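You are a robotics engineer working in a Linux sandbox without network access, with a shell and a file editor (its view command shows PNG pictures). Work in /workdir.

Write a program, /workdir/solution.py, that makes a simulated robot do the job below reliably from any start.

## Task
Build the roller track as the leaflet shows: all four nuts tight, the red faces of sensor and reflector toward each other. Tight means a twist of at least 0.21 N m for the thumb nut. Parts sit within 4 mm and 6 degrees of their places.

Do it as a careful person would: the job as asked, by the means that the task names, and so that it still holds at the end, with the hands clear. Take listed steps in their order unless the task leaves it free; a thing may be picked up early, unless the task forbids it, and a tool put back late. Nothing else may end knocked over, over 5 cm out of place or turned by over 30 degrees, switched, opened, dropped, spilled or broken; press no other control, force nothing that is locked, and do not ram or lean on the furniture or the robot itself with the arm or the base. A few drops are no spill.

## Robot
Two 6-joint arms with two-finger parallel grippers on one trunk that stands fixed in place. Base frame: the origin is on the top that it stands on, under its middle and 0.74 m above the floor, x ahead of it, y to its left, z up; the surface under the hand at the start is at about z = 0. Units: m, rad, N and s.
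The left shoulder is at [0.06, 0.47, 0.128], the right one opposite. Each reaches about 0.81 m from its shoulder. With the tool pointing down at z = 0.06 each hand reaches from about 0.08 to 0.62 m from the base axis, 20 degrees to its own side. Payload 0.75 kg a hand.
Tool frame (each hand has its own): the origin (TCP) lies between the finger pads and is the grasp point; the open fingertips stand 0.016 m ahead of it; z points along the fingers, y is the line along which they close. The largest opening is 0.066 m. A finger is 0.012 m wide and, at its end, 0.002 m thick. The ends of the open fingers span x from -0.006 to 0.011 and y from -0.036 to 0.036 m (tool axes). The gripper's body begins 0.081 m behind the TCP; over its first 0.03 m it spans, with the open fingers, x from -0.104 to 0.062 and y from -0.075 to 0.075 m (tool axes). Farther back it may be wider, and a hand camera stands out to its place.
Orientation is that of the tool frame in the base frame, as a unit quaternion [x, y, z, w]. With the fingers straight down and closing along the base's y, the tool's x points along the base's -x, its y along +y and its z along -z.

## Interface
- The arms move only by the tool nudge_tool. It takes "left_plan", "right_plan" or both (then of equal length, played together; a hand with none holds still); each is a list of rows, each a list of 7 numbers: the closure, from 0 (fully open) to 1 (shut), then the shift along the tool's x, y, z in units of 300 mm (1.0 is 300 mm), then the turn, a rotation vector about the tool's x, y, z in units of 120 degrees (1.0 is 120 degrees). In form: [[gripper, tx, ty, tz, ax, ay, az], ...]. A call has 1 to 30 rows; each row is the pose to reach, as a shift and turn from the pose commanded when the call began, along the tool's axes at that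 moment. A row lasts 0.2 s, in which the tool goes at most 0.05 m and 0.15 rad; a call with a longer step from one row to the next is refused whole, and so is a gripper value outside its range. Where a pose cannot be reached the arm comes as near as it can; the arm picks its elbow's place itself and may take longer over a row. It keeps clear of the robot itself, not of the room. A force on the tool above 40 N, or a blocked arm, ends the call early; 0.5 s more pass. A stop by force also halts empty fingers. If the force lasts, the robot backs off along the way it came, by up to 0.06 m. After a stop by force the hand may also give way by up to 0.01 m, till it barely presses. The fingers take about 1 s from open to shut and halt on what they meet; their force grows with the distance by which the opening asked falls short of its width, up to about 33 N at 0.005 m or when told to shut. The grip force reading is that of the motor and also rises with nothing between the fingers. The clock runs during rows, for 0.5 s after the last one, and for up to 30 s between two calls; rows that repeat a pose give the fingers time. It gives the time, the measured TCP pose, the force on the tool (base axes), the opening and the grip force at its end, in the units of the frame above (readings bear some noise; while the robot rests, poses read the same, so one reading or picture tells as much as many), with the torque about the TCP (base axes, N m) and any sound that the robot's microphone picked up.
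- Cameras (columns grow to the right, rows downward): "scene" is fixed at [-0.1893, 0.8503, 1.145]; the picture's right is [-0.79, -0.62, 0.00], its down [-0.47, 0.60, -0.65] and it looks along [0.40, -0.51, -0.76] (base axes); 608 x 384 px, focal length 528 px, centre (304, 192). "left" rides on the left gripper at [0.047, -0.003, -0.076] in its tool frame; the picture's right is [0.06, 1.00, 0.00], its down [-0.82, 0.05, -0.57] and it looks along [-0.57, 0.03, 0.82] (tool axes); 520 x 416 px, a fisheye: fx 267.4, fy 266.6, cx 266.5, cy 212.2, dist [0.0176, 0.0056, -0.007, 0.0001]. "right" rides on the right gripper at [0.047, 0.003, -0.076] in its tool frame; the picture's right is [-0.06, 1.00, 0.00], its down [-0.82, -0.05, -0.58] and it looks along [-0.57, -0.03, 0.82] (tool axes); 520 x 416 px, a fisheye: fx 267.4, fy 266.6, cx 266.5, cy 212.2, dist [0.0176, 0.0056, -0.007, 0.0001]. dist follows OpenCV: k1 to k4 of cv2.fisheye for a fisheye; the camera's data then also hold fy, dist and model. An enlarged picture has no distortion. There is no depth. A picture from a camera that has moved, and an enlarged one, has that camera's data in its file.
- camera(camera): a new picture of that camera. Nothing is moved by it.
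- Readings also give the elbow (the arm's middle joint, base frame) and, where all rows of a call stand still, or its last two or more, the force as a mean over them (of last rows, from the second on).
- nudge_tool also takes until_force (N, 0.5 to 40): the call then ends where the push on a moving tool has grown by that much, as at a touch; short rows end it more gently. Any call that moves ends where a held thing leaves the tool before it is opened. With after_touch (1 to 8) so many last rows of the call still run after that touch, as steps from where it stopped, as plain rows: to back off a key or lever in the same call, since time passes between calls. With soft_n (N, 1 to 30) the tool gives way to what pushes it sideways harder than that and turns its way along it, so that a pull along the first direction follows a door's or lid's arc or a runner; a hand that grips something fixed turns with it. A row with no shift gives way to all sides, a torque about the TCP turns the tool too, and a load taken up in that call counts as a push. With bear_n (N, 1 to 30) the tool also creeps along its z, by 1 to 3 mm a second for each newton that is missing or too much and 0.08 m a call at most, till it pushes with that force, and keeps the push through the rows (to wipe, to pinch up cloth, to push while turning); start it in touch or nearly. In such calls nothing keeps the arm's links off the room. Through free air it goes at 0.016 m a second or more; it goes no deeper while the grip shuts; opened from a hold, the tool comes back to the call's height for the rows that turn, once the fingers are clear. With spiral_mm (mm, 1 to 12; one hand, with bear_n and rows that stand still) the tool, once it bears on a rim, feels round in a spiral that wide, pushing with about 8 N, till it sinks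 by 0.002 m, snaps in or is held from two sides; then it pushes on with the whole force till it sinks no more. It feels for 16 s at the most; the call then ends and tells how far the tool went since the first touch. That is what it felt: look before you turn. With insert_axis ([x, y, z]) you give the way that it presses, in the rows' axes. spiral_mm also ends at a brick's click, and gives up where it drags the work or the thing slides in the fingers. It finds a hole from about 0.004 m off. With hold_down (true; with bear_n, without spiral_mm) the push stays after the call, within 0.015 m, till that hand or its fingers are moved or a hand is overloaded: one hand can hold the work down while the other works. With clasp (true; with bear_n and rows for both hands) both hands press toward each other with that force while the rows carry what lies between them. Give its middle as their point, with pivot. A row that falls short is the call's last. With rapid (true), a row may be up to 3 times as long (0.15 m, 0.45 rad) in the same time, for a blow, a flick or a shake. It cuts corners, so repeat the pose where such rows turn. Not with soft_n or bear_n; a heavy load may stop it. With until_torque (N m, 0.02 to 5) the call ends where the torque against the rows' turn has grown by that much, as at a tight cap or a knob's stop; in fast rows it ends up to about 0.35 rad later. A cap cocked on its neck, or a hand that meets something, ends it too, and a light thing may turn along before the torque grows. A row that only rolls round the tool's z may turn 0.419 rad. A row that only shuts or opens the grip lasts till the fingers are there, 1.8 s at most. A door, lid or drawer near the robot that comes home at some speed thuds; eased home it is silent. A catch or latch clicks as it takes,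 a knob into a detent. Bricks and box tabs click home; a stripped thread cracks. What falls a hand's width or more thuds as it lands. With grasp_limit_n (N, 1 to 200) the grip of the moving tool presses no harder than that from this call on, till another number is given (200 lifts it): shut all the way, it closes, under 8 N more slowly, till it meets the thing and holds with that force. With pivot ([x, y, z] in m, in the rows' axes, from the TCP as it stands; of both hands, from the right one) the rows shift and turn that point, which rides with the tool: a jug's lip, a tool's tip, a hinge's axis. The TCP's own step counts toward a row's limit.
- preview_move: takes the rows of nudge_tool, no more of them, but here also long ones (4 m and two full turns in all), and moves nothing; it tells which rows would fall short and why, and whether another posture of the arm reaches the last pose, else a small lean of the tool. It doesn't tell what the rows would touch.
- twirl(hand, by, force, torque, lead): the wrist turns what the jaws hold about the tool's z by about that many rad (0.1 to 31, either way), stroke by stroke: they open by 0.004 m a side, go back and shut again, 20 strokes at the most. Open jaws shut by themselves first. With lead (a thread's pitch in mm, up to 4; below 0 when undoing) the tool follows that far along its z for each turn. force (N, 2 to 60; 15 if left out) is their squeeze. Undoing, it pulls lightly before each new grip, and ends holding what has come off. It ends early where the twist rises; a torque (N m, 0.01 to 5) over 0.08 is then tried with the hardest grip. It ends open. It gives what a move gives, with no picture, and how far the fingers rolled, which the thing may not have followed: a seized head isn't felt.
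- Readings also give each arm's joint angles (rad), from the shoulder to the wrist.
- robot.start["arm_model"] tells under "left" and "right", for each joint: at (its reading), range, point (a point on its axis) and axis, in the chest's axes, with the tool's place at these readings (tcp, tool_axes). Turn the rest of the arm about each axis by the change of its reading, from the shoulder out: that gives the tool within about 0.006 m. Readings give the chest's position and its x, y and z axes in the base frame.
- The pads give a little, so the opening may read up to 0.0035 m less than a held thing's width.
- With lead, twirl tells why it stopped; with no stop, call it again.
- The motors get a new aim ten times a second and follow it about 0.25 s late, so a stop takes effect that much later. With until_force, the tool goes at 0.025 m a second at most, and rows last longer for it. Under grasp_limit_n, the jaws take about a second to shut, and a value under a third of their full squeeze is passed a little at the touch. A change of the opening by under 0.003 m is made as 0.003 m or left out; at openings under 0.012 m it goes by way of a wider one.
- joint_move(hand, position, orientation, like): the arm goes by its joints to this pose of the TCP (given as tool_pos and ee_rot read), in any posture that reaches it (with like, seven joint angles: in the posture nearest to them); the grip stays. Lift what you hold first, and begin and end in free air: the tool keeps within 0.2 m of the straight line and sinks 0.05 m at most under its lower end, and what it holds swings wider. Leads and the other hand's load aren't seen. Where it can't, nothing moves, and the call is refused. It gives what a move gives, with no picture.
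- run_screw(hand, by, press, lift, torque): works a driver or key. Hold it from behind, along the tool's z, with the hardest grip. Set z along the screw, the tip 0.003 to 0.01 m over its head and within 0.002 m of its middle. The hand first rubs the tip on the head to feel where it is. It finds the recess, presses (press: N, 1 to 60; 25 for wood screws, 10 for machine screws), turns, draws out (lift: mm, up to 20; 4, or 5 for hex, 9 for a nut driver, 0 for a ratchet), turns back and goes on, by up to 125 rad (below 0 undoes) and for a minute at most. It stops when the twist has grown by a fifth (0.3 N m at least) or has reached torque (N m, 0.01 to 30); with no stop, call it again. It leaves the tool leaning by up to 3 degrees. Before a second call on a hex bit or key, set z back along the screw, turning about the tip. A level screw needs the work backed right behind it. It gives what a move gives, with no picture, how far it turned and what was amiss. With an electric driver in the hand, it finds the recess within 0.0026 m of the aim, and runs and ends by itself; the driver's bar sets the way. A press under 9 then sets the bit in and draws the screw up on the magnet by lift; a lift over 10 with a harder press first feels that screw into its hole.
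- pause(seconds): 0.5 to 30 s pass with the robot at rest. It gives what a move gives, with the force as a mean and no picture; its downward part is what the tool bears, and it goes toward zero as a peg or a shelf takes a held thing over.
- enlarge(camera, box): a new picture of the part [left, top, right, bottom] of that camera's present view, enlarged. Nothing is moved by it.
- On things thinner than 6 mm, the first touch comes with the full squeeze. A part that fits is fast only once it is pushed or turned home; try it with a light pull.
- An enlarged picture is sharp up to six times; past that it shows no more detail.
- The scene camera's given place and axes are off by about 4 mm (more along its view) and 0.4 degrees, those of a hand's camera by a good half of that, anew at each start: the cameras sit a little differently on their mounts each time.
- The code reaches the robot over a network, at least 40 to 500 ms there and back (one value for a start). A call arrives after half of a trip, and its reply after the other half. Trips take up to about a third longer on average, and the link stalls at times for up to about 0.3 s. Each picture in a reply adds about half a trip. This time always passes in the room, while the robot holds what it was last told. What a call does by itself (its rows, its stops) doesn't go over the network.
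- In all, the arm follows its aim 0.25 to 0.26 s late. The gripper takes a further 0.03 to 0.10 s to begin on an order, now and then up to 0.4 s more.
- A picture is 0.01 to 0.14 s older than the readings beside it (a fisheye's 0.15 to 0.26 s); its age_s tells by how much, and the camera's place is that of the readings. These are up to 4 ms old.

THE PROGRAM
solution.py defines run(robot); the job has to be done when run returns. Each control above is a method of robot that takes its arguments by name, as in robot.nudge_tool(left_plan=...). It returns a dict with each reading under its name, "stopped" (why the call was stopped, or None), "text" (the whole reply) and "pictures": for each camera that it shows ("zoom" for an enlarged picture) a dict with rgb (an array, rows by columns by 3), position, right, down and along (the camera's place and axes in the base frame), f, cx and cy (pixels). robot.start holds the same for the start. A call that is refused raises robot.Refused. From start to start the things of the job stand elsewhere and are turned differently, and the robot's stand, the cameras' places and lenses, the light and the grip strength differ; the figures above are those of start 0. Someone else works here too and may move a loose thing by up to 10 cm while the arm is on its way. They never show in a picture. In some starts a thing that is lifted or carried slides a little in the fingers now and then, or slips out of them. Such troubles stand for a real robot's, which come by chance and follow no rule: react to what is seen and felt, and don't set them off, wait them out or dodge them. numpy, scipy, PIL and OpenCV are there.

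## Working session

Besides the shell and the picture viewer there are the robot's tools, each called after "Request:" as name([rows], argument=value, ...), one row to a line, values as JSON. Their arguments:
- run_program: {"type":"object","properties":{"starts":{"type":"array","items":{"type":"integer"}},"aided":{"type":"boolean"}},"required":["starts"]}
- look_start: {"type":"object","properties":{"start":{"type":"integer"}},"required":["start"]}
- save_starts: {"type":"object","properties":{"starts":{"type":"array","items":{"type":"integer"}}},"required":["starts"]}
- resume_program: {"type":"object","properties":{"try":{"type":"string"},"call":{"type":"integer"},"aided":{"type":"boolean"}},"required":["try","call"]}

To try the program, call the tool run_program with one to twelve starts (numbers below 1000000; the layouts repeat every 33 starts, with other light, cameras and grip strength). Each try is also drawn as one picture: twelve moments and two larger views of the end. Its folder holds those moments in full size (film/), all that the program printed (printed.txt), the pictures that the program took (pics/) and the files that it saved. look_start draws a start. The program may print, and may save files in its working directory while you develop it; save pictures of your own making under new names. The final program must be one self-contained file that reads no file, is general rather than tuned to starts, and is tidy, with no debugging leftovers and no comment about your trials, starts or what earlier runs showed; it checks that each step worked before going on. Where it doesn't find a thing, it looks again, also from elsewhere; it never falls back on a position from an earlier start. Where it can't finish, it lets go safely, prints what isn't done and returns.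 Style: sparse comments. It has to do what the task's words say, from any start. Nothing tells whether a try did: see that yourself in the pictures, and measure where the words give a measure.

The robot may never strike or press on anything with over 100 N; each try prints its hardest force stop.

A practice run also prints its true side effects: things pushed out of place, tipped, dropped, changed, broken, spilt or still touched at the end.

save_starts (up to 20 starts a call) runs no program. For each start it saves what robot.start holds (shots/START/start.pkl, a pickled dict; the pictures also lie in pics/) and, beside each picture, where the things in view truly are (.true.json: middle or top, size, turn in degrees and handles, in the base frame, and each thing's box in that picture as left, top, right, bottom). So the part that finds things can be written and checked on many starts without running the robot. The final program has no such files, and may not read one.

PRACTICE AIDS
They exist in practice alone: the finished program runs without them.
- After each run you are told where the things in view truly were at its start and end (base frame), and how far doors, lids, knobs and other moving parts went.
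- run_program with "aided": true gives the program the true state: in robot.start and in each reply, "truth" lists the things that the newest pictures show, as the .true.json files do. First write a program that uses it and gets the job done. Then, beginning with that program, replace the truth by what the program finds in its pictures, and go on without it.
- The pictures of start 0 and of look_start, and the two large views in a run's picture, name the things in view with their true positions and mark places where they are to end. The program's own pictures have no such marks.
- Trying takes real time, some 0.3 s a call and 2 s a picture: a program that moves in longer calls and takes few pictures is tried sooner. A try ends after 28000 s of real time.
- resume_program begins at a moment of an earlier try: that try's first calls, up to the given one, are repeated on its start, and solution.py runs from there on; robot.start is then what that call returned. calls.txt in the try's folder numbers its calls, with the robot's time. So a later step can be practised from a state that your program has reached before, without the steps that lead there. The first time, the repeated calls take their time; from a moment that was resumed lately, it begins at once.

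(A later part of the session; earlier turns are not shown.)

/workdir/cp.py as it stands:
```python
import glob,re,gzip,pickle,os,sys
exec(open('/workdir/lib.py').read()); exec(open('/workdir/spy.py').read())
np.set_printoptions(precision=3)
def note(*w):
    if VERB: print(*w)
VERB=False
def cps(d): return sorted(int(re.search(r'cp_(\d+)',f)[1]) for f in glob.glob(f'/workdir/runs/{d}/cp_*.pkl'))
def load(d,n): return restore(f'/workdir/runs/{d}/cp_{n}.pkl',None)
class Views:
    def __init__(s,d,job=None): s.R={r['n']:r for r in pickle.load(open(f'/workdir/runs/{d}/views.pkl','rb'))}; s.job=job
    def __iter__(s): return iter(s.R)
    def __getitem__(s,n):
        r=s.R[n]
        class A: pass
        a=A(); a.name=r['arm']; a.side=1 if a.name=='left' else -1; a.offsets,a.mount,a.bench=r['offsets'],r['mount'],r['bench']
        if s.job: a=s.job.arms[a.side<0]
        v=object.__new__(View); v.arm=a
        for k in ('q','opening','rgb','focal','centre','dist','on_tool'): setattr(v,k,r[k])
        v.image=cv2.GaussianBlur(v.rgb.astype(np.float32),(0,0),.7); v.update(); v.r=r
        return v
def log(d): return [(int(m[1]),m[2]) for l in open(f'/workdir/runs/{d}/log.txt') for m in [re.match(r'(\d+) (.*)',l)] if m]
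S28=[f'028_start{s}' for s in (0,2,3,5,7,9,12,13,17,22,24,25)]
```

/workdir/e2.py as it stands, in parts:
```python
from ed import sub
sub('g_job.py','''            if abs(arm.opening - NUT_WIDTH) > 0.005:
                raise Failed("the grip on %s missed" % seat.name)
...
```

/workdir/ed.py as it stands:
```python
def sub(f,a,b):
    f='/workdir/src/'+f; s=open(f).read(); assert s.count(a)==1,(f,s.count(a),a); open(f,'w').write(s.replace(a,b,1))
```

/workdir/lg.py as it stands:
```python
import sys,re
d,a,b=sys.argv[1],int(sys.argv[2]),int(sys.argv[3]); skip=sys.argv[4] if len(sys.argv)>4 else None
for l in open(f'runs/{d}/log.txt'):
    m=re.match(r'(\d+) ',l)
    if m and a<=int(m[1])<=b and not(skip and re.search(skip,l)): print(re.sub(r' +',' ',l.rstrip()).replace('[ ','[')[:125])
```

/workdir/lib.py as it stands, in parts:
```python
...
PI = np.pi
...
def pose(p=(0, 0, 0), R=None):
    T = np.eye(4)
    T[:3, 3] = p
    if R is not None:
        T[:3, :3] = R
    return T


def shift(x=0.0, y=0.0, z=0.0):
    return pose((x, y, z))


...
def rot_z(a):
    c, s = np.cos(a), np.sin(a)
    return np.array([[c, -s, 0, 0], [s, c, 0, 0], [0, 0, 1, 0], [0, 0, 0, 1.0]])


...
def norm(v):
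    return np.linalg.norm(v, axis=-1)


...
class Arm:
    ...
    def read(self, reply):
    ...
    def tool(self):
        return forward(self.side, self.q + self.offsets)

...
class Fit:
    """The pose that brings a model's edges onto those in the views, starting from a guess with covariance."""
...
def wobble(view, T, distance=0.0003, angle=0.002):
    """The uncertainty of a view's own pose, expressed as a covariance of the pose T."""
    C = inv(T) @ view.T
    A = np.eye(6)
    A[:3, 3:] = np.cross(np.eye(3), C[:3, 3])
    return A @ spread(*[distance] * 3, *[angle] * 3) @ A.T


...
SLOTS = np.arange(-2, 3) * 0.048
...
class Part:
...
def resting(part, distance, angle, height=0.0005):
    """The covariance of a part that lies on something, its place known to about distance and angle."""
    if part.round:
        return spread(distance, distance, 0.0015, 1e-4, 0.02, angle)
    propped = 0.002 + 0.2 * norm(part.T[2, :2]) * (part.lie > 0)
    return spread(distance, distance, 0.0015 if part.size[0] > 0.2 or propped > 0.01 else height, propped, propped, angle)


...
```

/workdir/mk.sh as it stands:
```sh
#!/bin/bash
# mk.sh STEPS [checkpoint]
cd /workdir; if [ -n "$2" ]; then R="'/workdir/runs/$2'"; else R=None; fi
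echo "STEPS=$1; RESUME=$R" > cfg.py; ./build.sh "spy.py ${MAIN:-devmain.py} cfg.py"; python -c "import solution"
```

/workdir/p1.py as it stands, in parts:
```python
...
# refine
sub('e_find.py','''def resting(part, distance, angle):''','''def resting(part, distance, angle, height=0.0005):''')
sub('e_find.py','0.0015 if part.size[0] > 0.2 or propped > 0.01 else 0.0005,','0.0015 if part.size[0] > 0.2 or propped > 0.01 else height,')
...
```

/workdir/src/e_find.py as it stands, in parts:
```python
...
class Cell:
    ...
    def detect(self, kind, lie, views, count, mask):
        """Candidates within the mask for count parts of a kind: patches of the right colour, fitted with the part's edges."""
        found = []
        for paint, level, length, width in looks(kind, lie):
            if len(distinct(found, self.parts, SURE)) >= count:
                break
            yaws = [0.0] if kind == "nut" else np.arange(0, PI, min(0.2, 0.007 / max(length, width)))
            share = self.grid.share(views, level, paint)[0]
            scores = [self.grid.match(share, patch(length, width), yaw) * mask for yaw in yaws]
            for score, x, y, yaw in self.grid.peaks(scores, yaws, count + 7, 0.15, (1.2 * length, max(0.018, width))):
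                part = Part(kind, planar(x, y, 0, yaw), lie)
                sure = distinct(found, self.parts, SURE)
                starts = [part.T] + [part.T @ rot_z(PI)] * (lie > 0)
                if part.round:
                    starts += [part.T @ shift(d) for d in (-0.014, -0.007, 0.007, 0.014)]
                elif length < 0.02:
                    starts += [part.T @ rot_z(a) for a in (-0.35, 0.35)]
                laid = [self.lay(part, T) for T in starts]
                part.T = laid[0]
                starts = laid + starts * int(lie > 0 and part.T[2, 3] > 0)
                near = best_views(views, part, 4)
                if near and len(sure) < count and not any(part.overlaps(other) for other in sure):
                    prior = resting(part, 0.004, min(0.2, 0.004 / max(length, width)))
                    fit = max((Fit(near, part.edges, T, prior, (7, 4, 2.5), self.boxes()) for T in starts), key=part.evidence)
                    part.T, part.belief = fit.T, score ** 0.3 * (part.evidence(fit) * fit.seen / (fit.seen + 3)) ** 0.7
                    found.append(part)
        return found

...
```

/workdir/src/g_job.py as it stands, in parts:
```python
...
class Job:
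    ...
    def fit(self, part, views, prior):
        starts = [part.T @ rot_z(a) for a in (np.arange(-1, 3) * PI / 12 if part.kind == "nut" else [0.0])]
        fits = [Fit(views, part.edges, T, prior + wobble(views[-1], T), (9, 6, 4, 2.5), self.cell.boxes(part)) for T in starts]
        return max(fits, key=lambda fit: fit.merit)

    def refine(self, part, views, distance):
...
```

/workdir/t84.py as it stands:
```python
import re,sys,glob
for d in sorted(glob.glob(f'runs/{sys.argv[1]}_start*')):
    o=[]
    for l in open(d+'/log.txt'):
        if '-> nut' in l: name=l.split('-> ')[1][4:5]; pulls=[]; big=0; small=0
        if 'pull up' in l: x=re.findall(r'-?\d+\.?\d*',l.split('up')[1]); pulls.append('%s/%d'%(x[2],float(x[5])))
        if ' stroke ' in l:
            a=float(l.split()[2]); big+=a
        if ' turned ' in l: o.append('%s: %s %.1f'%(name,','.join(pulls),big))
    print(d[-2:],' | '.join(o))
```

```bash
cd /workdir; cat src/b_vision.py
```

```text
# ------------------------------------------------------------------ vision

def ramp(v, low, high):
    return np.clip((v - low) / (high - low), 0, 1)


def bench_colour(pictures):
    """The colour of the green bench top in a camera; all other colours are judged against it."""
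    c = np.concatenate([cv2.blur(p[:200, 60:-60].astype(np.float32), (5, 5))[::3, ::3].reshape(-1, 3) for p in pictures]) + 2
    red, blue = np.log(c[:, 0] / c[:, 1]), np.log(c[:, 2] / c[:, 1])
    green = -(red + blue) / 2
    plain = (np.abs(red - blue) < 0.35) & (green < 0.42) & (c[:, 1] > 0.55 * np.percentile(c[:, 1], 85))
    pick = plain & (np.abs(green - np.percentile(green[plain], 75)) < 0.03)
    return np.median(c[pick], axis=0)


def tones(c):
    """Redness, blueness and lightness of colours that are given relative to the bench top."""
    c = np.log(c + 0.04)
    return c[..., 0] - c[..., 1], c[..., 2] - c[..., 1], c.mean(-1)


COLOURS = {
    "bench": lambda r, b, light: ramp(np.hypot(r, b), 0.075, 0.035) * ramp(light, -1.2, -0.8),
    "greenish": lambda r, b, light: ramp(np.hypot(r, b), 0.17, 0.07) * ramp(light, -1.0, -0.6),
    "plate": lambda r, b, light: ramp(np.hypot(r - 0.02, b - 0.135), 0.075, 0.04),
    "grey": lambda r, b, light: ramp(np.hypot(r - 0.105, b - 0.09), 0.09, 0.05),
    "white": lambda r, b, light: COLOURS["grey"](r, b, light) * ramp(light, -0.3, 0.0),
    "steel": lambda r, b, light: COLOURS["grey"](r, b, light) * ramp(light, -0.55, 0.1),
    "black": lambda r, b, light: COLOURS["grey"](r, b, light) * ramp(light, -0.15, -0.35),
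    "yellow": lambda r, b, light: ramp(b, -0.2, -0.35) * ramp(r, 0.34, 0.27),
    "orange": lambda r, b, light: ramp(r, 0.3, 0.42) * ramp(b, -0.06, -0.16),
    "red": lambda r, b, light: ramp(r, 0.3, 0.45) * ramp(b, -0.16, -0.06),
    "warm": lambda r, b, light: ramp(r, 0.15, 0.4),
    "blue": lambda r, b, light: ramp(b - r, 0.22, 0.38),
    "any": lambda r, b, light: np.ones_like(r)}


def colour(kind, c):
    """How well colours relative to the bench top fit a class, from 0 to 1."""
    return COLOURS[kind](*tones(c))


class View:
    """A picture of a hand camera. Its pose follows the arm's calibration."""

    def __init__(self, arm, picture):
        self.arm, self.q, self.opening = arm, arm.q, arm.opening
        self.rgb = picture["rgb"]
        self.image = cv2.GaussianBlur(self.rgb.astype(np.float32), (0, 0), 0.7)
        self.focal = np.array([picture["f"], picture.get("fy", picture["f"])])
        self.centre = np.array([picture["cx"], picture["cy"]]) - 0.5
        self.dist = picture.get("dist")
        axes = Rotation.from_matrix(np.array([picture[k] for k in ("right", "down", "along")]).T).as_matrix()
        self.on_tool = inv(forward(arm.side, arm.q)) @ pose(picture["position"], axes)
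        self.update()

    def placed(self, offsets, mount):
        return forward(self.arm.side, self.q + offsets) @ self.on_tool @ exp6(mount)

    def update(self):
        self.tool = forward(self.arm.side, self.q + self.arm.offsets)
        self.T = self.placed(self.arm.offsets, self.arm.mount)
        self.free = np.zeros(self.rgb.shape[:2], np.uint8)
        cv2.circle(self.free, tuple(int(c) for c in self.centre), int(self.focal[0]), 255, -1)
        for finger in fingers(self.opening):
            self.cover(apply(self.tool, finger))

    def project(self, P):
        Q = (P - self.T[:3, 3]) @ self.T[:3, :3]
        r = np.hypot(Q[..., 0], Q[..., 1]) + 1e-9
        t = np.minimum(np.arctan2(r, Q[..., 2]), 1.5)
        k, t2 = self.dist, t * t
        scale = t * (1 + t2 * (k[0] + t2 * (k[1] + t2 * (k[2] + t2 * k[3])))) / r
        return Q[..., :2] * scale[..., None] * self.focal + self.centre

    def cover(self, outline, margin=3):
        """Marks a closed outline in space as hiding what lies behind it."""
        dense = np.concatenate([np.linspace(a, b, 8) for a, b in zip(outline, np.roll(outline, -1, 0))])
        pixels = [np.round(self.project(dense)).astype(np.int32)]
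        cv2.fillPoly(self.free, pixels, 0)
        cv2.polylines(self.free, pixels, True, 0, 2 * margin)

    def lookup(self, image, uv):
        flat = uv.reshape(-1, 2).astype(np.float32)
        count = len(flat)
        grid = np.pad(flat, ((0, -count % 256 or 256 * (count == 0)), (0, 0))).reshape(-1, 256, 2)
        values = cv2.remap(image, grid, None, cv2.INTER_LINEAR)
        return values.reshape(-1, *image.shape[2:])[:count].reshape(*uv.shape[:-1], *image.shape[2:])

    def colours(self, uv):
        """Colours relative to the bench top. What is overexposed counts as white, whatever the camera's colour cast."""
        raw = self.lookup(self.image, uv)
        c, clipped = raw / self.arm.bench, ramp(raw.min(-1, keepdims=True), 235, 252)
        return c + clipped * (c.max(-1, keepdims=True) * np.float32([1, 0.9, 0.985]) - c)

    def sees(self, uv):
        return self.lookup(self.free, uv) > 250


def fingers(opening):
    """Outlines of the fingers in the tool frame, as the hand's camera sees them."""
    shape = np.array([[-0.001, 0, 0.016], [0.009, 0, 0.016], [0.009, 0.002, 0.016], [0.017, 0.022, -0.028], [0.027, 0.026, -0.04],
                      [0.027, 0.03, -0.06], [0.03, 0.06, -0.075], [-0.02, 0.03, -0.08], [-0.028, 0.007, -0.06], [-0.029, 0.0055, -0.043]])
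    return [(shape + [0, opening / 2, 0]) * [1, s, 1] for s in (1, -1)]


class Edges:
    """Points on the edges of a thing, with their directions and the colours to be seen inside and outside."""

    def __init__(self):
        self.parts = []

    def add(self, points, along, outward, inside, outside="any"):
        points = np.atleast_2d(points)
        self.parts.append((points, np.broadcast_to(along, points.shape), np.broadcast_to(outward, points.shape), inside, outside))

    def line(self, a, b, outward, inside, outside="any", step=0.004):
        a, b = np.asarray(a, float), np.asarray(b, float)
        n = max(1, int(norm(b - a) / step))
        self.add(a + (b - a) * ((np.arange(n) + 0.5) / n)[:, None], unit(b - a), outward, inside, outside)

    def polygon(self, corners, z, inside, outside="any", step=0.004):
        corners = np.c_[corners, np.full(len(corners), z)]
        for a, b in zip(corners, np.roll(corners, -1, 0)):
            self.line(a, b, np.cross(unit(b - a), UP), inside, outside, step)

    def box(self, eye, low, high, inside, outside="any", step=0.004, rounding=0.0003):
        """The silhouette of a box with rounded edges as seen from eye."""
        ends = np.array([np.add(low, rounding), np.subtract(high, rounding)])
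        for i, j, k in ((0, 1, 2), (1, 2, 0), (2, 0, 1)):
            for m, n in itertools.product((0, 1), repeat=2):
                if ((eye[j] - ends[m, j]) * (2 * m - 1) > 0) != ((eye[k] - ends[n, k]) * (2 * n - 1) > 0):
                    line = ends.copy()
                    line[:, j], line[:, k] = ends[m, j], ends[n, k]
                    outward = unit(np.cross(line[1] - line[0], eye - line[0]))
                    outward *= np.sign(outward[j] * (2 * m - 1) + outward[k] * (2 * n - 1))
                    self.line(*(line + rounding * outward), outward, inside, outside, step)

    def rod(self, eye, a, b, radius, inside, outside="any", step=0.004):
        """The two long silhouettes of a cylinder."""
        along = unit(b - a)
        toward = eye - a - along * ((eye - a) @ along)
        lean = min(radius / norm(toward), 1.0)
        for s in (1, -1):
            outward = unit(toward) * lean + s * np.cross(along, unit(toward)) * np.sqrt(1 - lean ** 2)
            self.line(a + radius * outward, b + radius * outward, outward, inside, outside, step)

    def hole(self, centre, radius, count=10, axis=UP):
        a = np.arange(count) * 2 * PI / count
        outward = np.outer(np.cos(a), [1, 0, 0]) + np.outer(np.sin(a), np.cross(axis, [1, 0, 0]))
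        self.add(centre + radius * outward, np.cross(axis, outward), outward, "dark")

    def arrays(self):
        points, along, outward = (np.concatenate([p[i] for p in self.parts]) for i in range(3))
        cues = np.concatenate([[p[3] + " " + p[4]] * len(p[0]) for p in self.parts])
        return points, along, outward, cues


def hidden(eye, points, boxes):
    """Which points lie behind one of the boxes (pose, low corner, high corner), seen from eye."""
    behind = np.zeros(len(points), bool)
    for T, low, high in boxes:
        back = inv(T)
        start = apply(back, eye)
        way = apply(back, points) - start
        way[np.abs(way) < 1e-9] = 1e-9
        a, b = (low - start) / way, (high - start) / way
        enter, leave = np.minimum(a, b).max(1), np.maximum(a, b).min(1)
        behind |= (enter < leave) & (enter > 0) & (enter < 0.995)
    return behind


def trace(view, edges, T, reach, boxes=()):
    """Searches across each visible model edge. Gives points, pixels found, normals and their quality."""
    points, along, outward, cues = edges(apply(inv(T), view.T[:3, 3])).arrays()
    uv = view.project(apply(T, points))
    keep = view.sees(uv)
    keep[keep] = ~hidden(view.T[:3, 3], apply(T, points[keep]), boxes)
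    points, along, outward, cues, uv = points[keep], along[keep], outward[keep], cues[keep], uv[keep]
    tangent = unit(view.project(apply(T, points + along * 1e-4)) - uv)
    normal = tangent[:, ::-1] * [1, -1]
    normal *= np.where(((view.project(apply(T, points + outward * 1e-4)) - uv) * normal).sum(1) < 0, -1, 1)[:, None]
    step, pad = 0.5, 5
    s = np.arange(-int(reach / step) - pad, int(reach / step) + pad + 1) * step
    line = uv[:, None] + s[:, None] * normal[:, None]
    c = sum(view.colours(line + k * tangent[:, None]) for k in (-1.2, 0, 1.2)) / 3
    change = norm(c[:, pad + 2:2 - pad] - c[:, pad - 2:-2 - pad])
    ridge = norm(2 * c[:, pad:-pad] - c[:, pad + 3:3 - pad] - c[:, pad - 3:-3 - pad])
    fits = np.zeros_like(change)
    for cue in np.unique(cues):
        inside, outside = cue.split()
        rows = cues == cue
        inner, outer = c[rows, :-2 * pad], c[rows, 2 * pad:]
        if inside == "light":
            fits[rows] = ramp(tones(inner)[2] - tones(outer)[2], 0.05, 0.25)
        elif inside == "dark":
            fits[rows] = ramp(tones(outer)[2] - tones(inner)[2], 0.05, 0.25)
        elif inside == "seam":
            change[rows] = ridge[rows]
            fits[rows] = ramp(ridge[rows] / (norm(inner - outer) + 0.02), 0.5, 1.5)
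        elif inside == "any":
            fits[rows] = ramp(norm(inner - outer) / norm(inner + outer + 0.1), 0.03, 0.1)
        else:
            fits[rows] = np.maximum(colour(inside, inner) - 0.8 * colour(inside, outer), 0)
        fits[rows] *= colour(outside, outer)
    peak = np.zeros_like(change, bool)
    peak[:, 1:-1] = (change[:, 1:-1] >= change[:, :-2]) & (change[:, 1:-1] > change[:, 2:])
    s, line = s[pad:-pad], line[:, pad:-pad]
    quality = fits * peak * view.sees(line) * ramp(change, 0.02, 0.08)
    best = np.clip((quality * np.sqrt(change) * np.exp(-0.7 * (s / reach) ** 2)).argmax(1), 1, len(s) - 2)
    i = np.arange(len(best))
    a, b, d = change[i, best - 1], change[i, best], change[i, best + 1]
    found = s[best] + step * np.clip((a - d) / (2 * np.minimum(a - 2 * b + d, -1e-6)), -1, 1)
    return points, uv + found[:, None] * normal, normal, quality[i, best]


class Fit:
    """The pose that brings a model's edges onto those in the views, starting from a guess with covariance."""

    def __init__(self, views, edges, guess, covariance, reaches=(7, 4, 2.5), boxes=(), start=None):
        prior = np.linalg.inv(covariance)
        T = guess if start is None else start
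        for reach in reaches:
            found = [(view, *trace(view, edges, T, reach, boxes)) for view in views]
            for _ in range(3):
                misses, rows, qualities = [], [], []
                for view, points, pixels, normal, quality in found:
                    at = [(view.project(apply(T, points + d)) * normal).sum(1) for d in np.r_[[[0, 0, 0]], np.eye(3) * 1e-5]]
                    slope = (np.array(at[1:]) - at[0]).T / 1e-5
                    misses.append(at[0] - (pixels * normal).sum(1))
                    rows.append(np.c_[slope, np.cross(points, slope)])
                    qualities.append(quality)
                miss, J, quality = np.concatenate(misses), np.concatenate(rows), np.concatenate(qualities)
                weight = quality / (1 + (miss / (0.3 * reach)) ** 2) ** 2 / (0.6 + 0.25 * reach) ** 2
                self.information, self.pull = J.T @ (J * weight[:, None]), J.T @ (miss * weight)
                step = -np.linalg.solve(self.information + prior, self.pull + prior @ log6(inv(guess) @ T))
                self.pull = self.pull + self.information @ step
                T = T @ exp6(step)
        self.T = T
        self.seen = len(miss)
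        self.points = np.concatenate([f[1] for f in found])
        self.agree = quality * ramp(np.abs(miss), 2.0, 1.0)
        self.support = self.agree.sum()
        self.score = self.support / max(self.seen, 1)
        self.covariance = np.linalg.inv(self.information + prior)
        pixels = np.concatenate([f[0].project(apply(T, f[1])) + 1000 * i for i, f in enumerate(found)])
        crowd = ramp(norm(pixels[:, None] - pixels), 3.5, 0).sum(1)
        change = log6(inv(guess) @ T)
        self.merit = ((self.agree - 0.2) / crowd).sum() - 0.5 * change @ prior @ change


def wobble(view, T, distance=0.0003, angle=0.002):
    """The uncertainty of a view's own pose, expressed as a covariance of the pose T."""
    C = inv(T) @ view.T
    A = np.eye(6)
    A[:3, 3:] = np.cross(np.eye(3), C[:3, 3])
    return A @ spread(*[distance] * 3, *[angle] * 3) @ A.T


def spread(*sigmas):
    return np.diag(np.square(sigmas))


class Grid:
    """A raster over the bench; rows run along x and columns along y."""

    def __init__(self, low, high, cell):
        self.low, self.cell = np.array(low), cell
        x, y = np.meshgrid(np.arange(low[0], high[0], cell), np.arange(low[1], high[1], cell), indexing="ij")
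        self.xy = np.stack([x, y], -1)

    def at(self, z):
        return np.concatenate([self.xy, np.full(self.xy.shape[:2] + (1,), z)], -1)

    def paint(self, view, z):
        """The view's colours on the level z, and how well it sees each cell."""
        points = self.at(z)
        uv = view.project(points)
        ray = view.T[:3, 3] - points
        steep = ray[..., 2] / norm(ray)
        return view.colours(uv), (view.sees(uv) * ramp(steep, 0.4, 0.9) * (0.3 / norm(ray))).astype(np.float32)

    def share(self, views, z, kind):
        """How much of a colour class the views see on the level z, and how well they see each cell."""
        total, weights = 0.0, 0.0
        for view in views:
            c, weight = self.paint(view, z)
            total, weights = total + colour(kind, c) * weight, weights + weight
        return total / (weights + 1e-3), weights

    def stencil(self, rectangles, yaw):
        """A kernel that takes the weighted means over rectangles (x0, x1, y0, y1, weight) turned by yaw."""
        n = int(max(np.hypot(max(map(abs, r[:2])), max(map(abs, r[2:4]))) for r in rectangles) / self.cell) + 2
        i, j = np.mgrid[-n:n + 1, -n:n + 1] * self.cell
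        x, y = i * np.cos(yaw) + j * np.sin(yaw), j * np.cos(yaw) - i * np.sin(yaw)
        kernel = np.zeros(x.shape)
        for x0, x1, y0, y1, weight in rectangles:
            area = np.clip(np.minimum(x - x0, x1 - x) / self.cell + 0.5, 0, 1) * np.clip(np.minimum(y - y0, y1 - y) / self.cell + 0.5, 0, 1)
            kernel += weight * area / area.sum()
        return kernel.astype(np.float32)

    def match(self, image, rectangles, yaw):
        return cv2.filter2D(image.astype(np.float32), -1, self.stencil(rectangles, yaw), borderType=cv2.BORDER_CONSTANT)

    def peaks(self, scores, yaws, count, least, apart):
        """The best (score, x, y, yaw) in a stack of score maps, one for each yaw."""
        scores = np.array(scores)
        best, which = scores.max(0), scores.argmax(0)
        found = []
        while len(found) < count:
            at = np.unravel_index(best.argmax(), best.shape)
            if best[at] < least:
                break
            yaw = yaws[which[at]]
            found.append((float(best[at]), *self.xy[at], yaw))
            d = self.xy - self.xy[at]
            best[(np.abs(d @ [np.cos(yaw), np.sin(yaw)]) < apart[0]) & (np.abs(d @ [-np.sin(yaw), np.cos(yaw)]) < apart[1])] = -9
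        return found
```

```bash
cd /workdir; cat > t90.py <<'EOF'
exec(open('cp.py').read())
for d in sys.argv[1:]:
    V=Views(d); L=log(d); out=[]
    for n,t in L:
        if t.startswith('refine rail') and len(out)<5:
            v=V[n]; P=[Part(k,T,*f[1:]) for k,T,*f in v.r['parts']]
            rails=[p for p,r in zip(P,v.r['parts']) if p.kind=='rail' and not r[2]]
            p=min(rails,key=lambda p:norm((p.middle-v.tool[:3,3])[:2]))
            boxes=[b for q in P if q is not p for b in q.boxes()]
            F=[Fit([v],p.edges,p.T@shift(x),resting(p,.003,.02,.0015)+wobble(v,p.T),(9,6,4,2.5),boxes) for x in (0,-.048,.048)]
            out.append('%d '%n+' '.join('%.0f/%.2f'%(f.merit,f.score) for f in F))
    print(d,' | '.join(out)); del V
EOF
timeout 500 python t90.py 033_start{20,10,11,14,15,16,18,19,21,23,26,27}
```

```text
033_start20 82 104/0.86 75/0.66 72/0.66 | 85 91/0.78 68/0.73 81/0.65 | 121 72/0.62 89/0.86 47/0.46 | 124 56/0.57 72/0.76 53/0.49 | 295 55/0.57 74/0.73 48/0.56
033_start10 83 111/0.88 73/0.63 82/0.69 | 86 109/0.84 95/0.78 79/0.76 | 124 94/0.84 68/0.74 59/0.58 | 127 80/0.80 54/0.65 70/0.62
033_start11 77 51/0.68 46/0.57 43/0.67 | 80 49/0.58 40/0.53 47/0.49 | 123 105/0.86 79/0.69 66/0.59 | 126 101/0.82 70/0.72 84/0.64
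033_start14 104 110/0.88 72/0.62 82/0.69 | 107 110/0.85 97/0.79 80/0.77 | 151 87/0.77 66/0.72 56/0.55 | 154 62/0.66 44/0.57 53/0.51
033_start15 97 100/0.84 74/0.66 63/0.58 | 100 99/0.82 74/0.76 82/0.64 | 127 102/0.88 76/0.77 62/0.59 | 130 97/0.86 69/0.74 85/0.68
033_start16 96 104/0.84 72/0.63 78/0.67 | 99 100/0.78 93/0.75 86/0.80 | 144 78/0.78 61/0.71 47/0.55 | 147 78/0.77 57/0.66 70/0.66
033_start18 98 98/0.82 72/0.64 62/0.57 | 101 95/0.80 73/0.76 79/0.64 | 137 101/0.86 79/0.84 64/0.60 | 140 78/0.77 65/0.75 67/0.60
033_start19 77 62/0.77 59/0.58 45/0.66 | 80 56/0.67 52/0.54 45/0.61 | 154 101/0.84 71/0.64 63/0.59 | 157 94/0.80 75/0.76 78/0.61
033_start21 100 103/0.83 67/0.59 78/0.80 | 103 103/0.84 85/0.66 72/0.74 | 132 92/0.70 77/0.69 58/0.49 | 135 80/0.78 62/0.69 70/0.60 | 152 75/0.82 62/0.83 65/0.63
033_start23 135 100/0.85 58/0.56 77/0.77 | 138 108/0.94 94/0.73 80/0.83 | 155 95/0.88 79/0.89 63/0.61 | 158 73/0.73 64/0.75 69/0.61 | 209 110/0.89 67/0.60 80/0.70
033_start26 95 101/0.84 71/0.64 63/0.58 | 98 92/0.78 67/0.71 78/0.62 | 128 104/0.87 81/0.81 68/0.63 | 131 72/0.69 57/0.65 66/0.58
033_start27 97 107/0.75 77/0.59 74/0.56 | 100 100/0.80 73/0.73 87/0.73 | 142 85/0.77 65/0.72 51/0.52 | 145 73/0.73 55/0.66 63/0.57
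```

```bash
cd /workdir; cat > e3.py <<'EOF'
from ed import sub
sub('g_job.py','''        starts = [part.T @ rot_z(a) for a in (np.arange(-1, 3) * PI / 12 if part.kind == "nut" else [0.0])]
        fits = [Fit(views, part.edges, T, prior + wobble(views[-1], T), (9, 6, 4, 2.5), self.cell.boxes(part)) for T in starts]
        return max(fits, key=lambda fit: fit.merit)
''','''        """The best fit near the part's pose. A nut looks much the same a little turned, and a rail one slot further on."""
        steps = {"nut": [rot_z(a * PI / 12) for a in (-1, 1, 2)], "rail": [shift(SLOTS[1]), shift(SLOTS[3])]}.get(part.kind, [])
        fits = [Fit(views, part.edges, T, prior + wobble(views[-1], T), (9, 6, 4, 2.5), self.cell.boxes(part))
                for T in [part.T] + [part.T @ step for step in steps]]
        return max(fits, key=lambda fit: fit.merit - 150 * norm((fit.T - part.T)[:3, 3]))
''')
sub('e_find.py','''                elif length < 0.02:
''','''                elif kind == "rail":
                    starts += [T @ shift(d) for T in starts for d in (-0.048, -0.032, -0.016, 0.016, 0.032, 0.048)]
                elif length < 0.02:
''')
EOF
python e3.py; ./mk.sh 1; grep "==\|FAILED\|found nut\|turned" runs/033_start10/log.txt | cut -c1-150
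```

```text
55 found nut 0 [ 0.455 -0.401  0.009] 0.94
55 found nut 0 [ 0.495 -0.52   0.009] 0.9
55 found nut 0 [ 0.294 -0.597  0.009] 0.87
55 found nut 0 [ 0.468 -0.127  0.009] 0.76
59 == right brake roller -> [ 0.177 -0.143] 0.7 tilt 0
79 == left rail -> far rail 1.4 tilt 25
122 == left rail -> near rail 0.1 tilt 8
154 == right roller -> roller 1 3.1 tilt 25
182 == right roller -> roller 2 1.4 tilt 16
210 == right roller -> roller 3 0.7 tilt 8
237 == right brake roller -> roller 4 0.6 tilt 8
268 == right roller -> roller 5 1.2 tilt 0
296 == left strip -> far strip 2.1 tilt 16
337 == left strip -> near strip 0.1 tilt 8
378 == right nut -> [0.177 0.004] 2.6 tilt 0
397 == left nut -> nut 1 0.1 tilt 8
450 FAILED the nut is not where it should be
524 == right nut -> [0.177 0.004] 2.6 tilt 0
543 == left nut -> nut 1 0.1 tilt 8
658   turned 35.963685588377245
661 == right nut -> nut 2 0.1 tilt 8
893   turned 36.082474414298076
896 == right nut -> [0.177 0.004] 5.1 tilt 8
914 == left nut -> nut 3 0.0 tilt 0
1033   turned 36.155466699180096
1083 FAILED a nut was not in sight
1136 FAILED a nut was not in sight
1189 FAILED a nut was not in sight
1246 FAILED a nut was not in sight
1300 FAILED a nut was not in sight
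1349 FAILED a nut was not in sight
1398 FAILED a nut was not in sight
1446 FAILED a nut was not in sight
```

View /workdir/runs/033_start10/film.png

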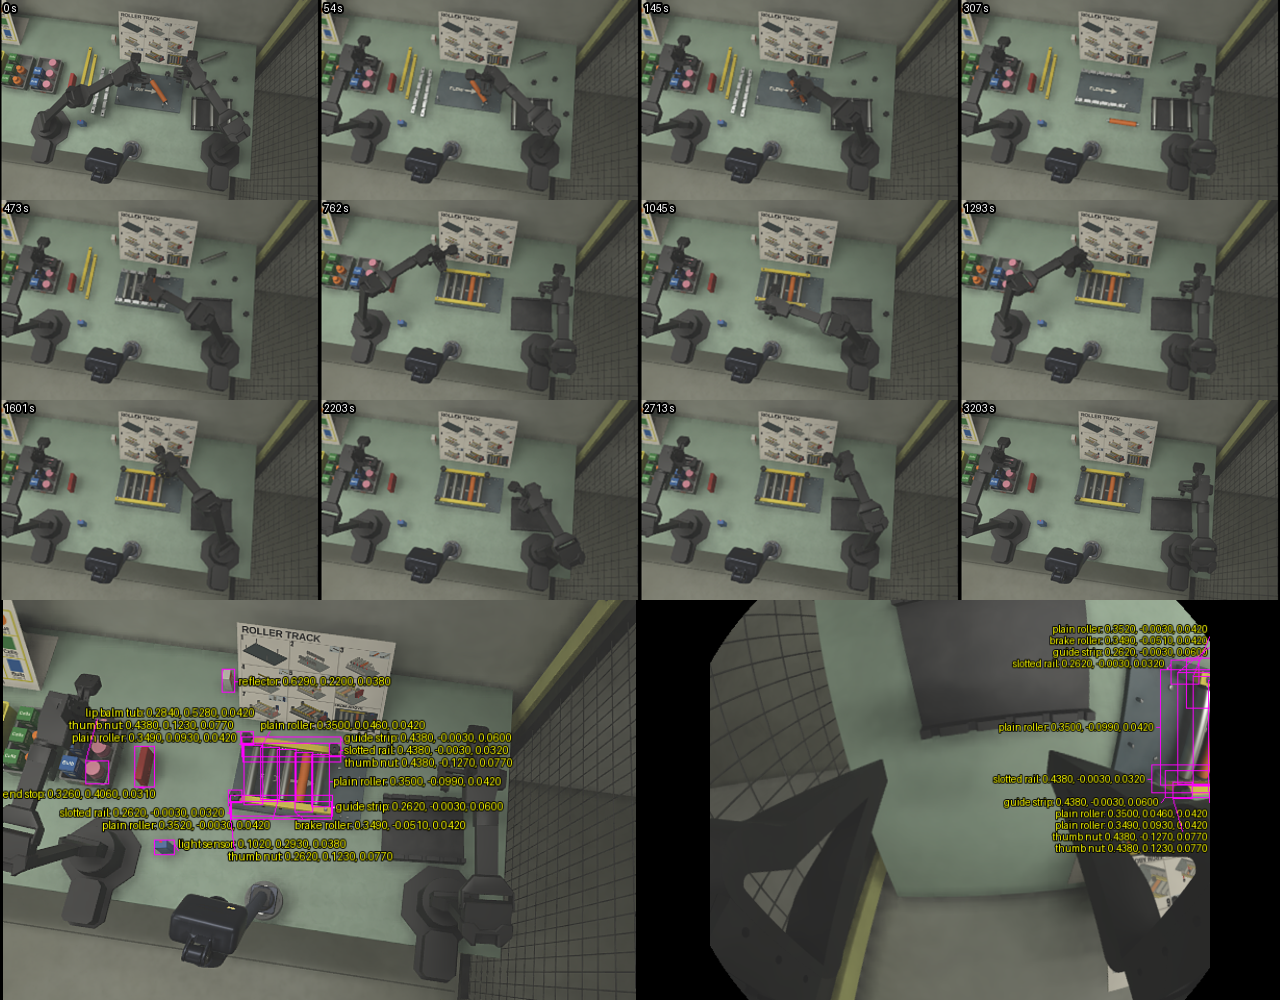

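```bash
cd /workdir; python lg.py 033_start10 397 460 | cut -c1-150; python - <<'EOF'
import pickle
L=pickle.load(open('/workdir/runs/033_start10/calls.pkl','rb'))
for n,name,kw,r in L:
    if 397<=n<=470 and ('sound' in r.get('text','').lower() or 'thud' in r.get('text','').lower()): print(n,[l for l in r['text'].split('\n') if 'ound' in l or 'thud' in l])
EOF
```

```text
397 == left nut -> nut 1 0.1 tilt 8
400 refine nut 55 0.97 0.97 [0.3 0.2 1.6 0. -0. 0.4]
402 refine nut 56 0.83 0.83 [-0.9 0.3 0.1 0. -0. -1.9]
405 grip [-0.7 0.6 -1.1 1.7 -1.1 -3. ] [-1. 0.8 -0.7 0.2 -6.5 0.8] 0.0306
408 in hand nut 46 0.75 [-0.4 0.2 -0.1 0.7 1.8 -1.2]
411 in hand nut 46 0.81 [-0.3 -0. -0.4 -0.2 -3.8 0.1]
411 plate 24 0.69 [0.4 0.2 0.1]
415 above [-0. 0.3 2.2 -0. 0.1 2.1]
417 in hand nut 46 0.8 [-0.3 0.1 -0.4 0.2 -5. -0.6]
417 plate 23 0.87 [0.6 0.3 0.1]
417 level 0.005 [0. 0.1 5.5 0. 0.2 5.4] [2.6 -1.6 11.1]
419 pull up [1.3 -0.5 12.4] [14.3 -12. -0.3]
422 in hand nut 46 0.82 [-0.5 0.2 -0.6 -0. -2.5 -0.9]
422 plate 24 0.77 [0.6 0.2 0.2]
426 above [-0.3 0.5 1.3 -0.3 0.3 1.4]
428 in hand nut 46 0.81 [-0.4 0.1 -0.5 -0.5 -3.8 -0.1]
428 plate 22 0.85 [0.6 0.3 0. ]
428 level 0.005 [1.5 0.7 5.4 1.5 0.6 5.2] [2.4 -1.2 9.2]
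430 pull up [2.5 -0.7 15.1] [-3.5 3.7 -5.5]
433 in hand nut 46 0.85 [-0.4 0. -0.5 -0.4 -0.6 -0.7]
433 plate 24 0.75 [0.6 0.2 0.2]
437 above [-0.1 -0.4 3.3 -0.1 -0.4 3.3]
439 in hand nut 46 0.81 [-0.3 0.1 -0.5 -0.4 -4.3 -0.4]
439 plate 22 0.9 [0.6 0.3 0.1]
439 level 0.005 [0.9 -0.1 5.6 0.9 -0.1 5.2] [4.8 -3.8 13.3]
441 pull up [0.9 2.5 5.8] [1.3 -0.8 -6.1]
446 confirm nut 55 0.0 0.03 False [0. 0. 0. -0. -0. 0.]
448 confirm nut 52 0.0 0.04 False [-0.1 -0.1 -0. -0. 0. 263.4]
450 confirm nut 54 0.0 0.05 False [0. 0. 0. 0. -0. 523.6]
450 FAILED the nut is not where it should be
454 candidates nut 0:0.30(0.595,-0.298) 0:0.21(0.568,-0.261) 0:0.21(0.580,-0.279) 0:0.21(0.736,0.184) 0:0.18(0.332,-0.283) 0:
459 candidates nut
444 ['heard: thud, thud']
```

```bash
cd /workdir; cat > t91.py <<'EOF'
import glob,re,sys
rows=[]
for d in sorted(sum([glob.glob(f'runs/{r}_start*') for r in sys.argv[1:]],[])):
    lev=None
    for l in open(d+'/log.txt'):
        f=[float(x) for x in re.findall(r'-?\d+\.?\d*(?:e-?\d+)?',l)]
        if ' level 0.005' in l: lev=f
        if 'pull up' in l: rows.append((f[3],f[6],lev[4],lev[-1],(lev[2]**2+lev[3]**2)**.5,d[-7:],int(f[0])))
rows.sort()
E=[r for r in rows if r[1]<-12]; F=[r for r in rows if r[1]>=-12]
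import numpy as np
for name,R in (('eng',E),('free',F)):
    A=np.array([r[:5] for r in R]); print(name,len(R)); print(np.round(np.percentile(A,[0,5,25,50,75,95,100],axis=0),1))
print([r for r in rows if 4<r[0]<7 or -17<r[1]<-8])
EOF
python t91.py 032 033; timeout 100 python t84.py 033 | cut -c1-200
```

```text
eng 91
[[ -0.1 -35.2   0.4   0.4   0.2]
 [  0.1 -29.    0.8   5.6   0.3]
 [  0.6 -26.6   1.4   8.8   0.7]
 [  1.4 -24.6   2.2  10.4   1.2]
 [  2.4 -22.    3.   12.6   1.5]
 [  3.8 -18.    4.4  14.4   2.1]
 [  5.4 -13.3   5.1  21.2   3.1]]
free 49
[[ 5.8 -8.5  2.2  5.   0.1]
 [ 7.2 -7.6  3.3  8.8  0.6]
 [ 8.1 -7.1  4.5 10.8  0.9]
 [ 9.2 -6.5  5.1 12.8  1.1]
 [11.1 -5.7  5.6 14.2  1.8]
 [15.  -1.5  6.2 15.9  2.4]
 [15.3 -0.3  6.6 16.5  2.7]]
[(0.0, -13.3, 3.8, 12.8, 0.9219544457292886, 'start16', 429), (0.4, -16.9, 4.5, 13.6, 0.6, 'start13', 858), (1.4, -16.4, 4.7, 15.4, 0.5, '_start8', 823), (4.3, -16.3, 2.4, 9.7, 2.7, 'start14', 485), (5.4, -24.5, 1.0, 12.9, 1.5033296378372907, '_start3', 417), (5.4, -22.0, 1.1, 0.4, 1.4212670403551897, 'start16', 737), (5.8, -6.1, 5.6, 13.3, 0.9055385138137417, 'start10', 441), (6.2, -7.1, 6.0, 12.5, 1.9416487838947598, '_start0', 576), (8.8, -8.5, 4.0, 14.5, 0.58309518948453, 'start24', 741)]
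10 1: 7.3/-6,0.6/-24 36.0 | 2: 0.8/-26 36.1 | 3: 11.2/-6,0.7/-26 36.1
11 1: 1.8/-28 36.2 | 2: 0.2/-26 36.1 | 3: 0.2/-21 36.6 | 4: 0.1/-29 36.0 | 4: 0.1/-29 36.0 | 4: 0.1/-29 36.1 | 4: 0.1/-29 36.2 | 4: 0.1/-29 36.3
14 1: 9.5/-6,8.5/-5,8.3/-5,8.7/-6,10.8/-6,4.3/-16 35.9 | 2: 8./-6,2.8/-24 35.9 | 3: 1.8/-24 35.9 | 4: 0.5/-24 36.0 | 4: 0.5/-24 36.4 | 4: 0.5/-24 36.7 | 4: 0.5/-24 36.8 | 4: 0.5/-24 36.9
15 1: 1.3/-22 35.9 | 2: 8.8/-7,0.4/-23 35.9 | 3: 0.7/-29 36.1 | 4: 8.1/-7,1./-20 35.9 | 4: 8.1/-7,1./-20 36.0 | 4: 8.1/-7,1./-20 36.1 | 4: 8.1/-7,1./-20 36.2 | 4: 8.1/-7,1./-20 36.2
16 1: 0./-13 36.0 | 2: 1.7/-22 36.7 | 3: 7.9/-7,15.1/-1,5.4/-22 35.9 | 4: 2.2/-23 36.2 | 4: 2.2/-23 36.3 | 4: 2.2/-23 36.7 | 4: 2.2/-23 37.1 | 4: 2.2/-23 37.4
18 1: 8.2/-7,1./-25 35.9 | 2: 2./-24 35.9 | 3: 2.4/-23 32.3 | 4: 8./-7,0.7/-26 1.9 | 4: 8./-7,0.7/-26 2.0 | 4: 8./-7,0.7/-26 2.1 | 4: 8./-7,0.7/-26 2.1 | 4: 8./-7,0.7/-26 36.3
19 1: 14.9/-5,0.2/-20 35.9 | 2: 1.2/-22 37.4 | 3: 8.7/-6,2.4/-24 32.9 | 4: 1.2/-24 4.5 | 4: 1.2/-24 4.5 | 4: 1.2/-24 4.9 | 4: 1.2/-24 5.2 | 4: 1.2/-24 37.5
20 
21 1: 2.8/-26 36.1 | 2: 0.3/-24 36.0 | 3: 2.6/-19 36.0 | 4: 1.2/-27 35.9 | 4: 1.2/-27 36.0 | 4: 1.2/-27 36.1 | 4: 1.2/-27 36.2 | 4: 1.2/-27 36.2
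23 1: 11.7/-6,7.4/-6,12.7/-5,11.1/-2,9.9/-6,12.4/-1,-0.1/-26 36.6 | 2: 9.7/-5,12.2/-6,2.1/-26 36.1 | 3: 0.1/-24 36.3 | 4: 10.7/-6,1.2/-28 36.0 | 4: 10.7/-6,1.2/-28 36.1 | 4: 10.7/-6,1.2/-28 36.2 | 4: 
26 1: 3./-21 36.1 | 2: 3.9/-21 36.0 | 3: 2.3/-24 36.0 | 4: 2.7/-23 36.1 | 4: 2.7/-23 36.3 | 4: 2.7/-23 36.7 | 4: 2.7/-23 36.8 | 4: 2.7/-23 36.9
27 1: 2.6/-27 36.0 | 2: 0.3/-25 35.9 | 3: 8.3/-7,9.5/-7,2.8/-24 36.1 | 4: 0.4/-26 36.0 | 4: 0.4/-26 36.2 | 4: 0.4/-26 36.3 | 4: 0.4/-26 36.5 | 4: 0.4/-26 36.5
```

```bash
cd /workdir; for s in 18 19; do echo "--- $s"; awk '/-> near strip/{p=1} /-> nut 1/{p=0} p' runs/033_start$s/log.txt | grep "level\|settle\|confirm strip\|==" | tail -12 | sed 's/  */ /g' | cut -c1-150;  awk '/-> nut 3/{p=1} /-> end stop/{p=0} p' runs/033_start$s/log.txt | grep "pull \[\|screw\|turned\|==\|confirm\|stroke.* 0.16" | sed 's/  */ /g; s/\.//g' | cut -c1-130; done
```

```text
--- 18
356 == left strip -> near strip 0.1 tilt 0
376 level 0.007 [1.1 0.3 3.3 1.2 0.1 2.5] [ 0.7 -1.4 4.8] 
378 level 0.017 [ 0.1 0.2 0.4 0.1 -0.4 0.5] [ 0.2 -1.7 3.3] 
380 level 0.08 [ 1. -0.2 4.1 1. 0.1 3.2] [ 1.4 -4.8 11.6] 
382 level 0.08 [ 1. -0.2 4.1 1. 0.2 3.1] [-0.1 -1.1 11.9] 
385 settle [100.9 -0.1 3.1 -99.1 0.2 2.1] [ 2.8 -7. 12.6]
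387 settle [101. -0.1 3.2 -99. 0.2 2.1] [ 2.9 -7.8 12.8]
389 settle [101. -0. 3.3 -99. -0.1 1.8] [ 5. -11.1 12.5]
393 confirm strip 116 0.94 0.93 False [ 0.9 -0.2 2.1 -0. -1.1 -1.8]
701 == left nut -> nut 3 00 tilt 0
728 confirm nut 59 072 081 False [-1 -01 02 -01 03 749]
728 screw left tilt 0 span 28
778 stroke 148 016 00304 [-14 21 0 ] [ 1 -03 06]
784 pull [ 0 27 44 47]
786 turned 32343418132798035
789 == right nut -> nut 4 01 tilt 8
827 confirm nut 55 069 079 False [-01 -03 02 -01 -0 879]
827 screw right tilt 0 span 28
833 stroke 185 016 00308 [15 36 19] [-08 19 -1 ]
840 pull [ 0 12 25 37 37]
842 turned 19486183654217153
845 screw left tilt 0 span 28
854 pull [ 0 28 38 38]
856 turned 35955728357342714
859 screw right tilt 0 span 28
868 pull [ 0 33 48 49]
870 turned 3600937962283418
873 screw left tilt 0 span 28
882 pull [ 0 26 53 51]
884 turned 3244341813279804
887 screw right tilt 0 span 28
917 pull [ 0 4 1 11 7 13 13 10 10 11 6 1 9 12 7 2 7 5 -1 -2 3 3 -3 3 -1]
977 pull [ 0 5 6 12 12 11 4 11 14 15 35 27 41 39]
979 turned 3608373716120526
982 == left end stop -> [0135 0001] 25 tilt 0
--- 19
547 == right strip -> near strip 0.0 tilt 0
568 level 0.007 [-1.6 -0. 5.2 -1.6 -0.8 4.5] [ 2.7 6. 14.5] 
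576 level 0.007 [ 0.3 0.5 -0.1 0.3 0.2 -1. ] [1.8 0.8 4.8] 
578 level 0.017 [-0.1 0.4 4.3 -0.1 0.1 3.8] [ 2.3 6.2 13.1] 
580 level 0.017 [ 1.1 -0.2 -2.1 1.1 -0.5 -3.2] [1.2 2.5 4.7] 
582 level 0.08 [ 0.2 -0. 4. 0.2 -0.2 3.9] [ 1.4 3.4 15. ] 
584 level 0.08 [ 0.3 0.1 3.9 0.3 -0.2 4.1] [ 1.3 0.4 16.5] 
587 settle [100.3 0.1 2.9 -99.7 -0.1 3.2] [-2.5 -7.1 11.5]
589 settle [100.3 0.2 3. -99.7 -0.1 3. ] [ 3.2 1. 14.1]
591 settle [100.2 0.1 2.9 -99.8 -0.1 3.2] [ 3.2 3.2 14.4]
595 confirm strip 116 0.92 0.93 False [ 0.4 -1. 1.3 -0.2 -0.3 1.4]
595 == right nut -> [0.177 0. ] 3.2 tilt 0
864 == left nut -> nut 3 00 tilt 0
902 confirm nut 58 074 084 False [-04 05 02 0 01 521]
902 screw left tilt 0 span 28
952 stroke 185 016 00298 [-22 52 -18] [ 14 -03 1 ]
965 pull [ 0 25 37 31 29 25 11 19 31 41 49]
967 turned 3289497163707001
970 == right nut -> nut 4 16 tilt 16
999 confirm nut 56 054 066 False [-1 02 01 -0 02 793]
999 screw right tilt 0 span 28
1006 stroke 088 016 00298 [04 22 19] [-06 -02 -15]
1036 pull [ 0 23 31 22 24 22 28 21 27 21 27 22 14 13 19 12 15 14 22 16 22 20 18 15 20 21 19 26]
1061 pull [ 0 22 21 27 16 16 18 20 20 19 25 15 18 24 22 24 22 25 25 22 27 23 27]
1085 pull [ 0 24 25 26 20 24 33 32 35 25 26 24 34 28 28 28 28 26 8 19 18 21]
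1107 pull [ 0 18 29 32 33 28 38 28 35 25 26 22 22 20 26 27 37 35 42 41]
1109 turned 4494718515837217
1112 screw left tilt 7 span 28
1120 pull [ 0 38 38]
1122 turned 3599616855310499
1125 screw right tilt 0 span 28
1142 pull [ 0 31 33 33 23 25 21 7 19 31 38 48]
1144 turned 3778777068524786
1147 screw left tilt 0 span 28
1163 pull [ 0 29 38 29 28 17 14 24 35 47 50]
1165 turned 3323173618368934
1168 screw right tilt 0 span 28
1199 pull [ 0 19 12 16 3 9 10 7 2 10 10 10 14 9 7 11 7 4 11 11 14 4 10 5 9 5]
1264 pull [ 0 6 9 5 14 5 13 6 4 6 7 9 6 7 21 13 24 27 17 30 29 40 40]
1266 turned 3678091832408546
1269 == left end stop -> [0177 0 ] 25 tilt 0
```

```bash
cd /workdir; for s in 10 11 14 15 16 18 19 21 23 26 27; do grep "level 0.08\|settle\|confirm strip\|-> .* strip\|-> nut 1" runs/033_start$s/log.txt | awk '/far strip/{p=1} /nut 1/{p=0} p' | sed 's/  */ /g; s/\[ /[/g' | awk -v s=$s '/==/{printf "\n%s %s %s t%s:", s,$3,$6,$NF} /level/{printf " L(%s,%s)", $6,$9} /settle/{printf " S(y%s z%s,%s F%s)", $4,$5,$8,$NF} /confirm/{printf " C%s", $10}' | tr -d ']'; done; echo
```

```text
10 left far t16: L(0.6,-0.2) S(y-0.1 z-0.5,-0.8 F) C0.1
10 left near t8: L(1.6,1.1) S(y-0.3 z0.4,0.1 F1.8) C-0.4
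11 right far t8:
11 right far t8: L(0.8,1.5) S(y0.4 z-0.1,0.2 F-0.7) C-0.
11 left near t8: L(3.9,1.7) L(4.,1.4) S(y-0.2 z2.7,1.7 F2.1) S(y-0.1 z2.7,2.2 F2.4) S(y0.5 z-1.,0.1 F2.9) C-0.4
14 left far t16: L(4.8,5.) L(2.,1.1) S(y0.1 z0.6,-0.1 F-1.4) C1.4
14 left near t8: L(1.7,2.) S(y0.1 z0.4,1.1 F-0.1) C0.1
15 left far t16: L(1.3,1.) S(y-0.4 z0.,-1.1 F1.2) C-0.
15 left near t0: L(3.9,3.8) L(4.5,2.9) S(y0.7 z3.5,2.2 F8.7) S(y0.5 z3.6,2.1 F10.4) S(y-0.2 z-0.1,-0.8 F11.4) C-0.2
16 left far t25:
16 left far t25: L(0.4,0.5) S(y-0.1 z-0.2,-0.5 F-0.1) C0.2
16 left near t8: L(0.6,1.6) S(y0.1 z-0.3,0.3 F0.4) C-0.8
18 left far t16: L(1.3,2.7) S(y-0.1 z0.7,-0.3 F-2.2) C0.7
18 left near t0: L(4.1,3.2) L(4.1,3.1) S(y-0.1 z3.1,2.1 F12.6) S(y-0.1 z3.2,2.1 F12.8) S(y-0. z3.3,1.8 F12.5) C2.1
19 right far t16: L(1.1,1.) S(y0.2 z-1.,-1.4 F-1.3) C-0.2
19 left near t8:
19 left near t0:
19 right near t0:
19 right near t0: L(4.,3.9) L(3.9,4.1) S(y0.1 z2.9,3.2 F11.5) S(y0.2 z3.,3. F14.1) S(y0.1 z2.9,3.2 F14.4) C1.3
21 right far t0: L(2.,0.3) S(y0.1 z0.6,-1. F) C0.9
21 right near t0: L(2.2,-0.3) S(y-0.7 z0.4,-0.2 F-2.7) C0.1
23 right far t8: L(5.4,5.) L(0.9,0.6) S(y-0.2 z0.3,-0.9 F5.9) C0.1
23 left near t8: L(1.1,-0.5) S(y0.7 z-0.9,-2.2 F10.2) C-1.1
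26 left far t16: L(0.3,0.6) S(y-0.3 z-0.6,-0.5 F0.4) C0.7
26 left near t0: L(1.,1.4) S(y-0.1 z0.8,-0. F) C0.4
27 left far t16: L(-1.,0.8) S(y0.5 z-0.3,-0.1 F) C0.3
27 left near t8: L(3.6,1.5) L(3.5,1.5) S(y-0.2 z2.3,0.6 F8.6) S(y-0.2 z2.,0.6 F10.4) C0.1
```

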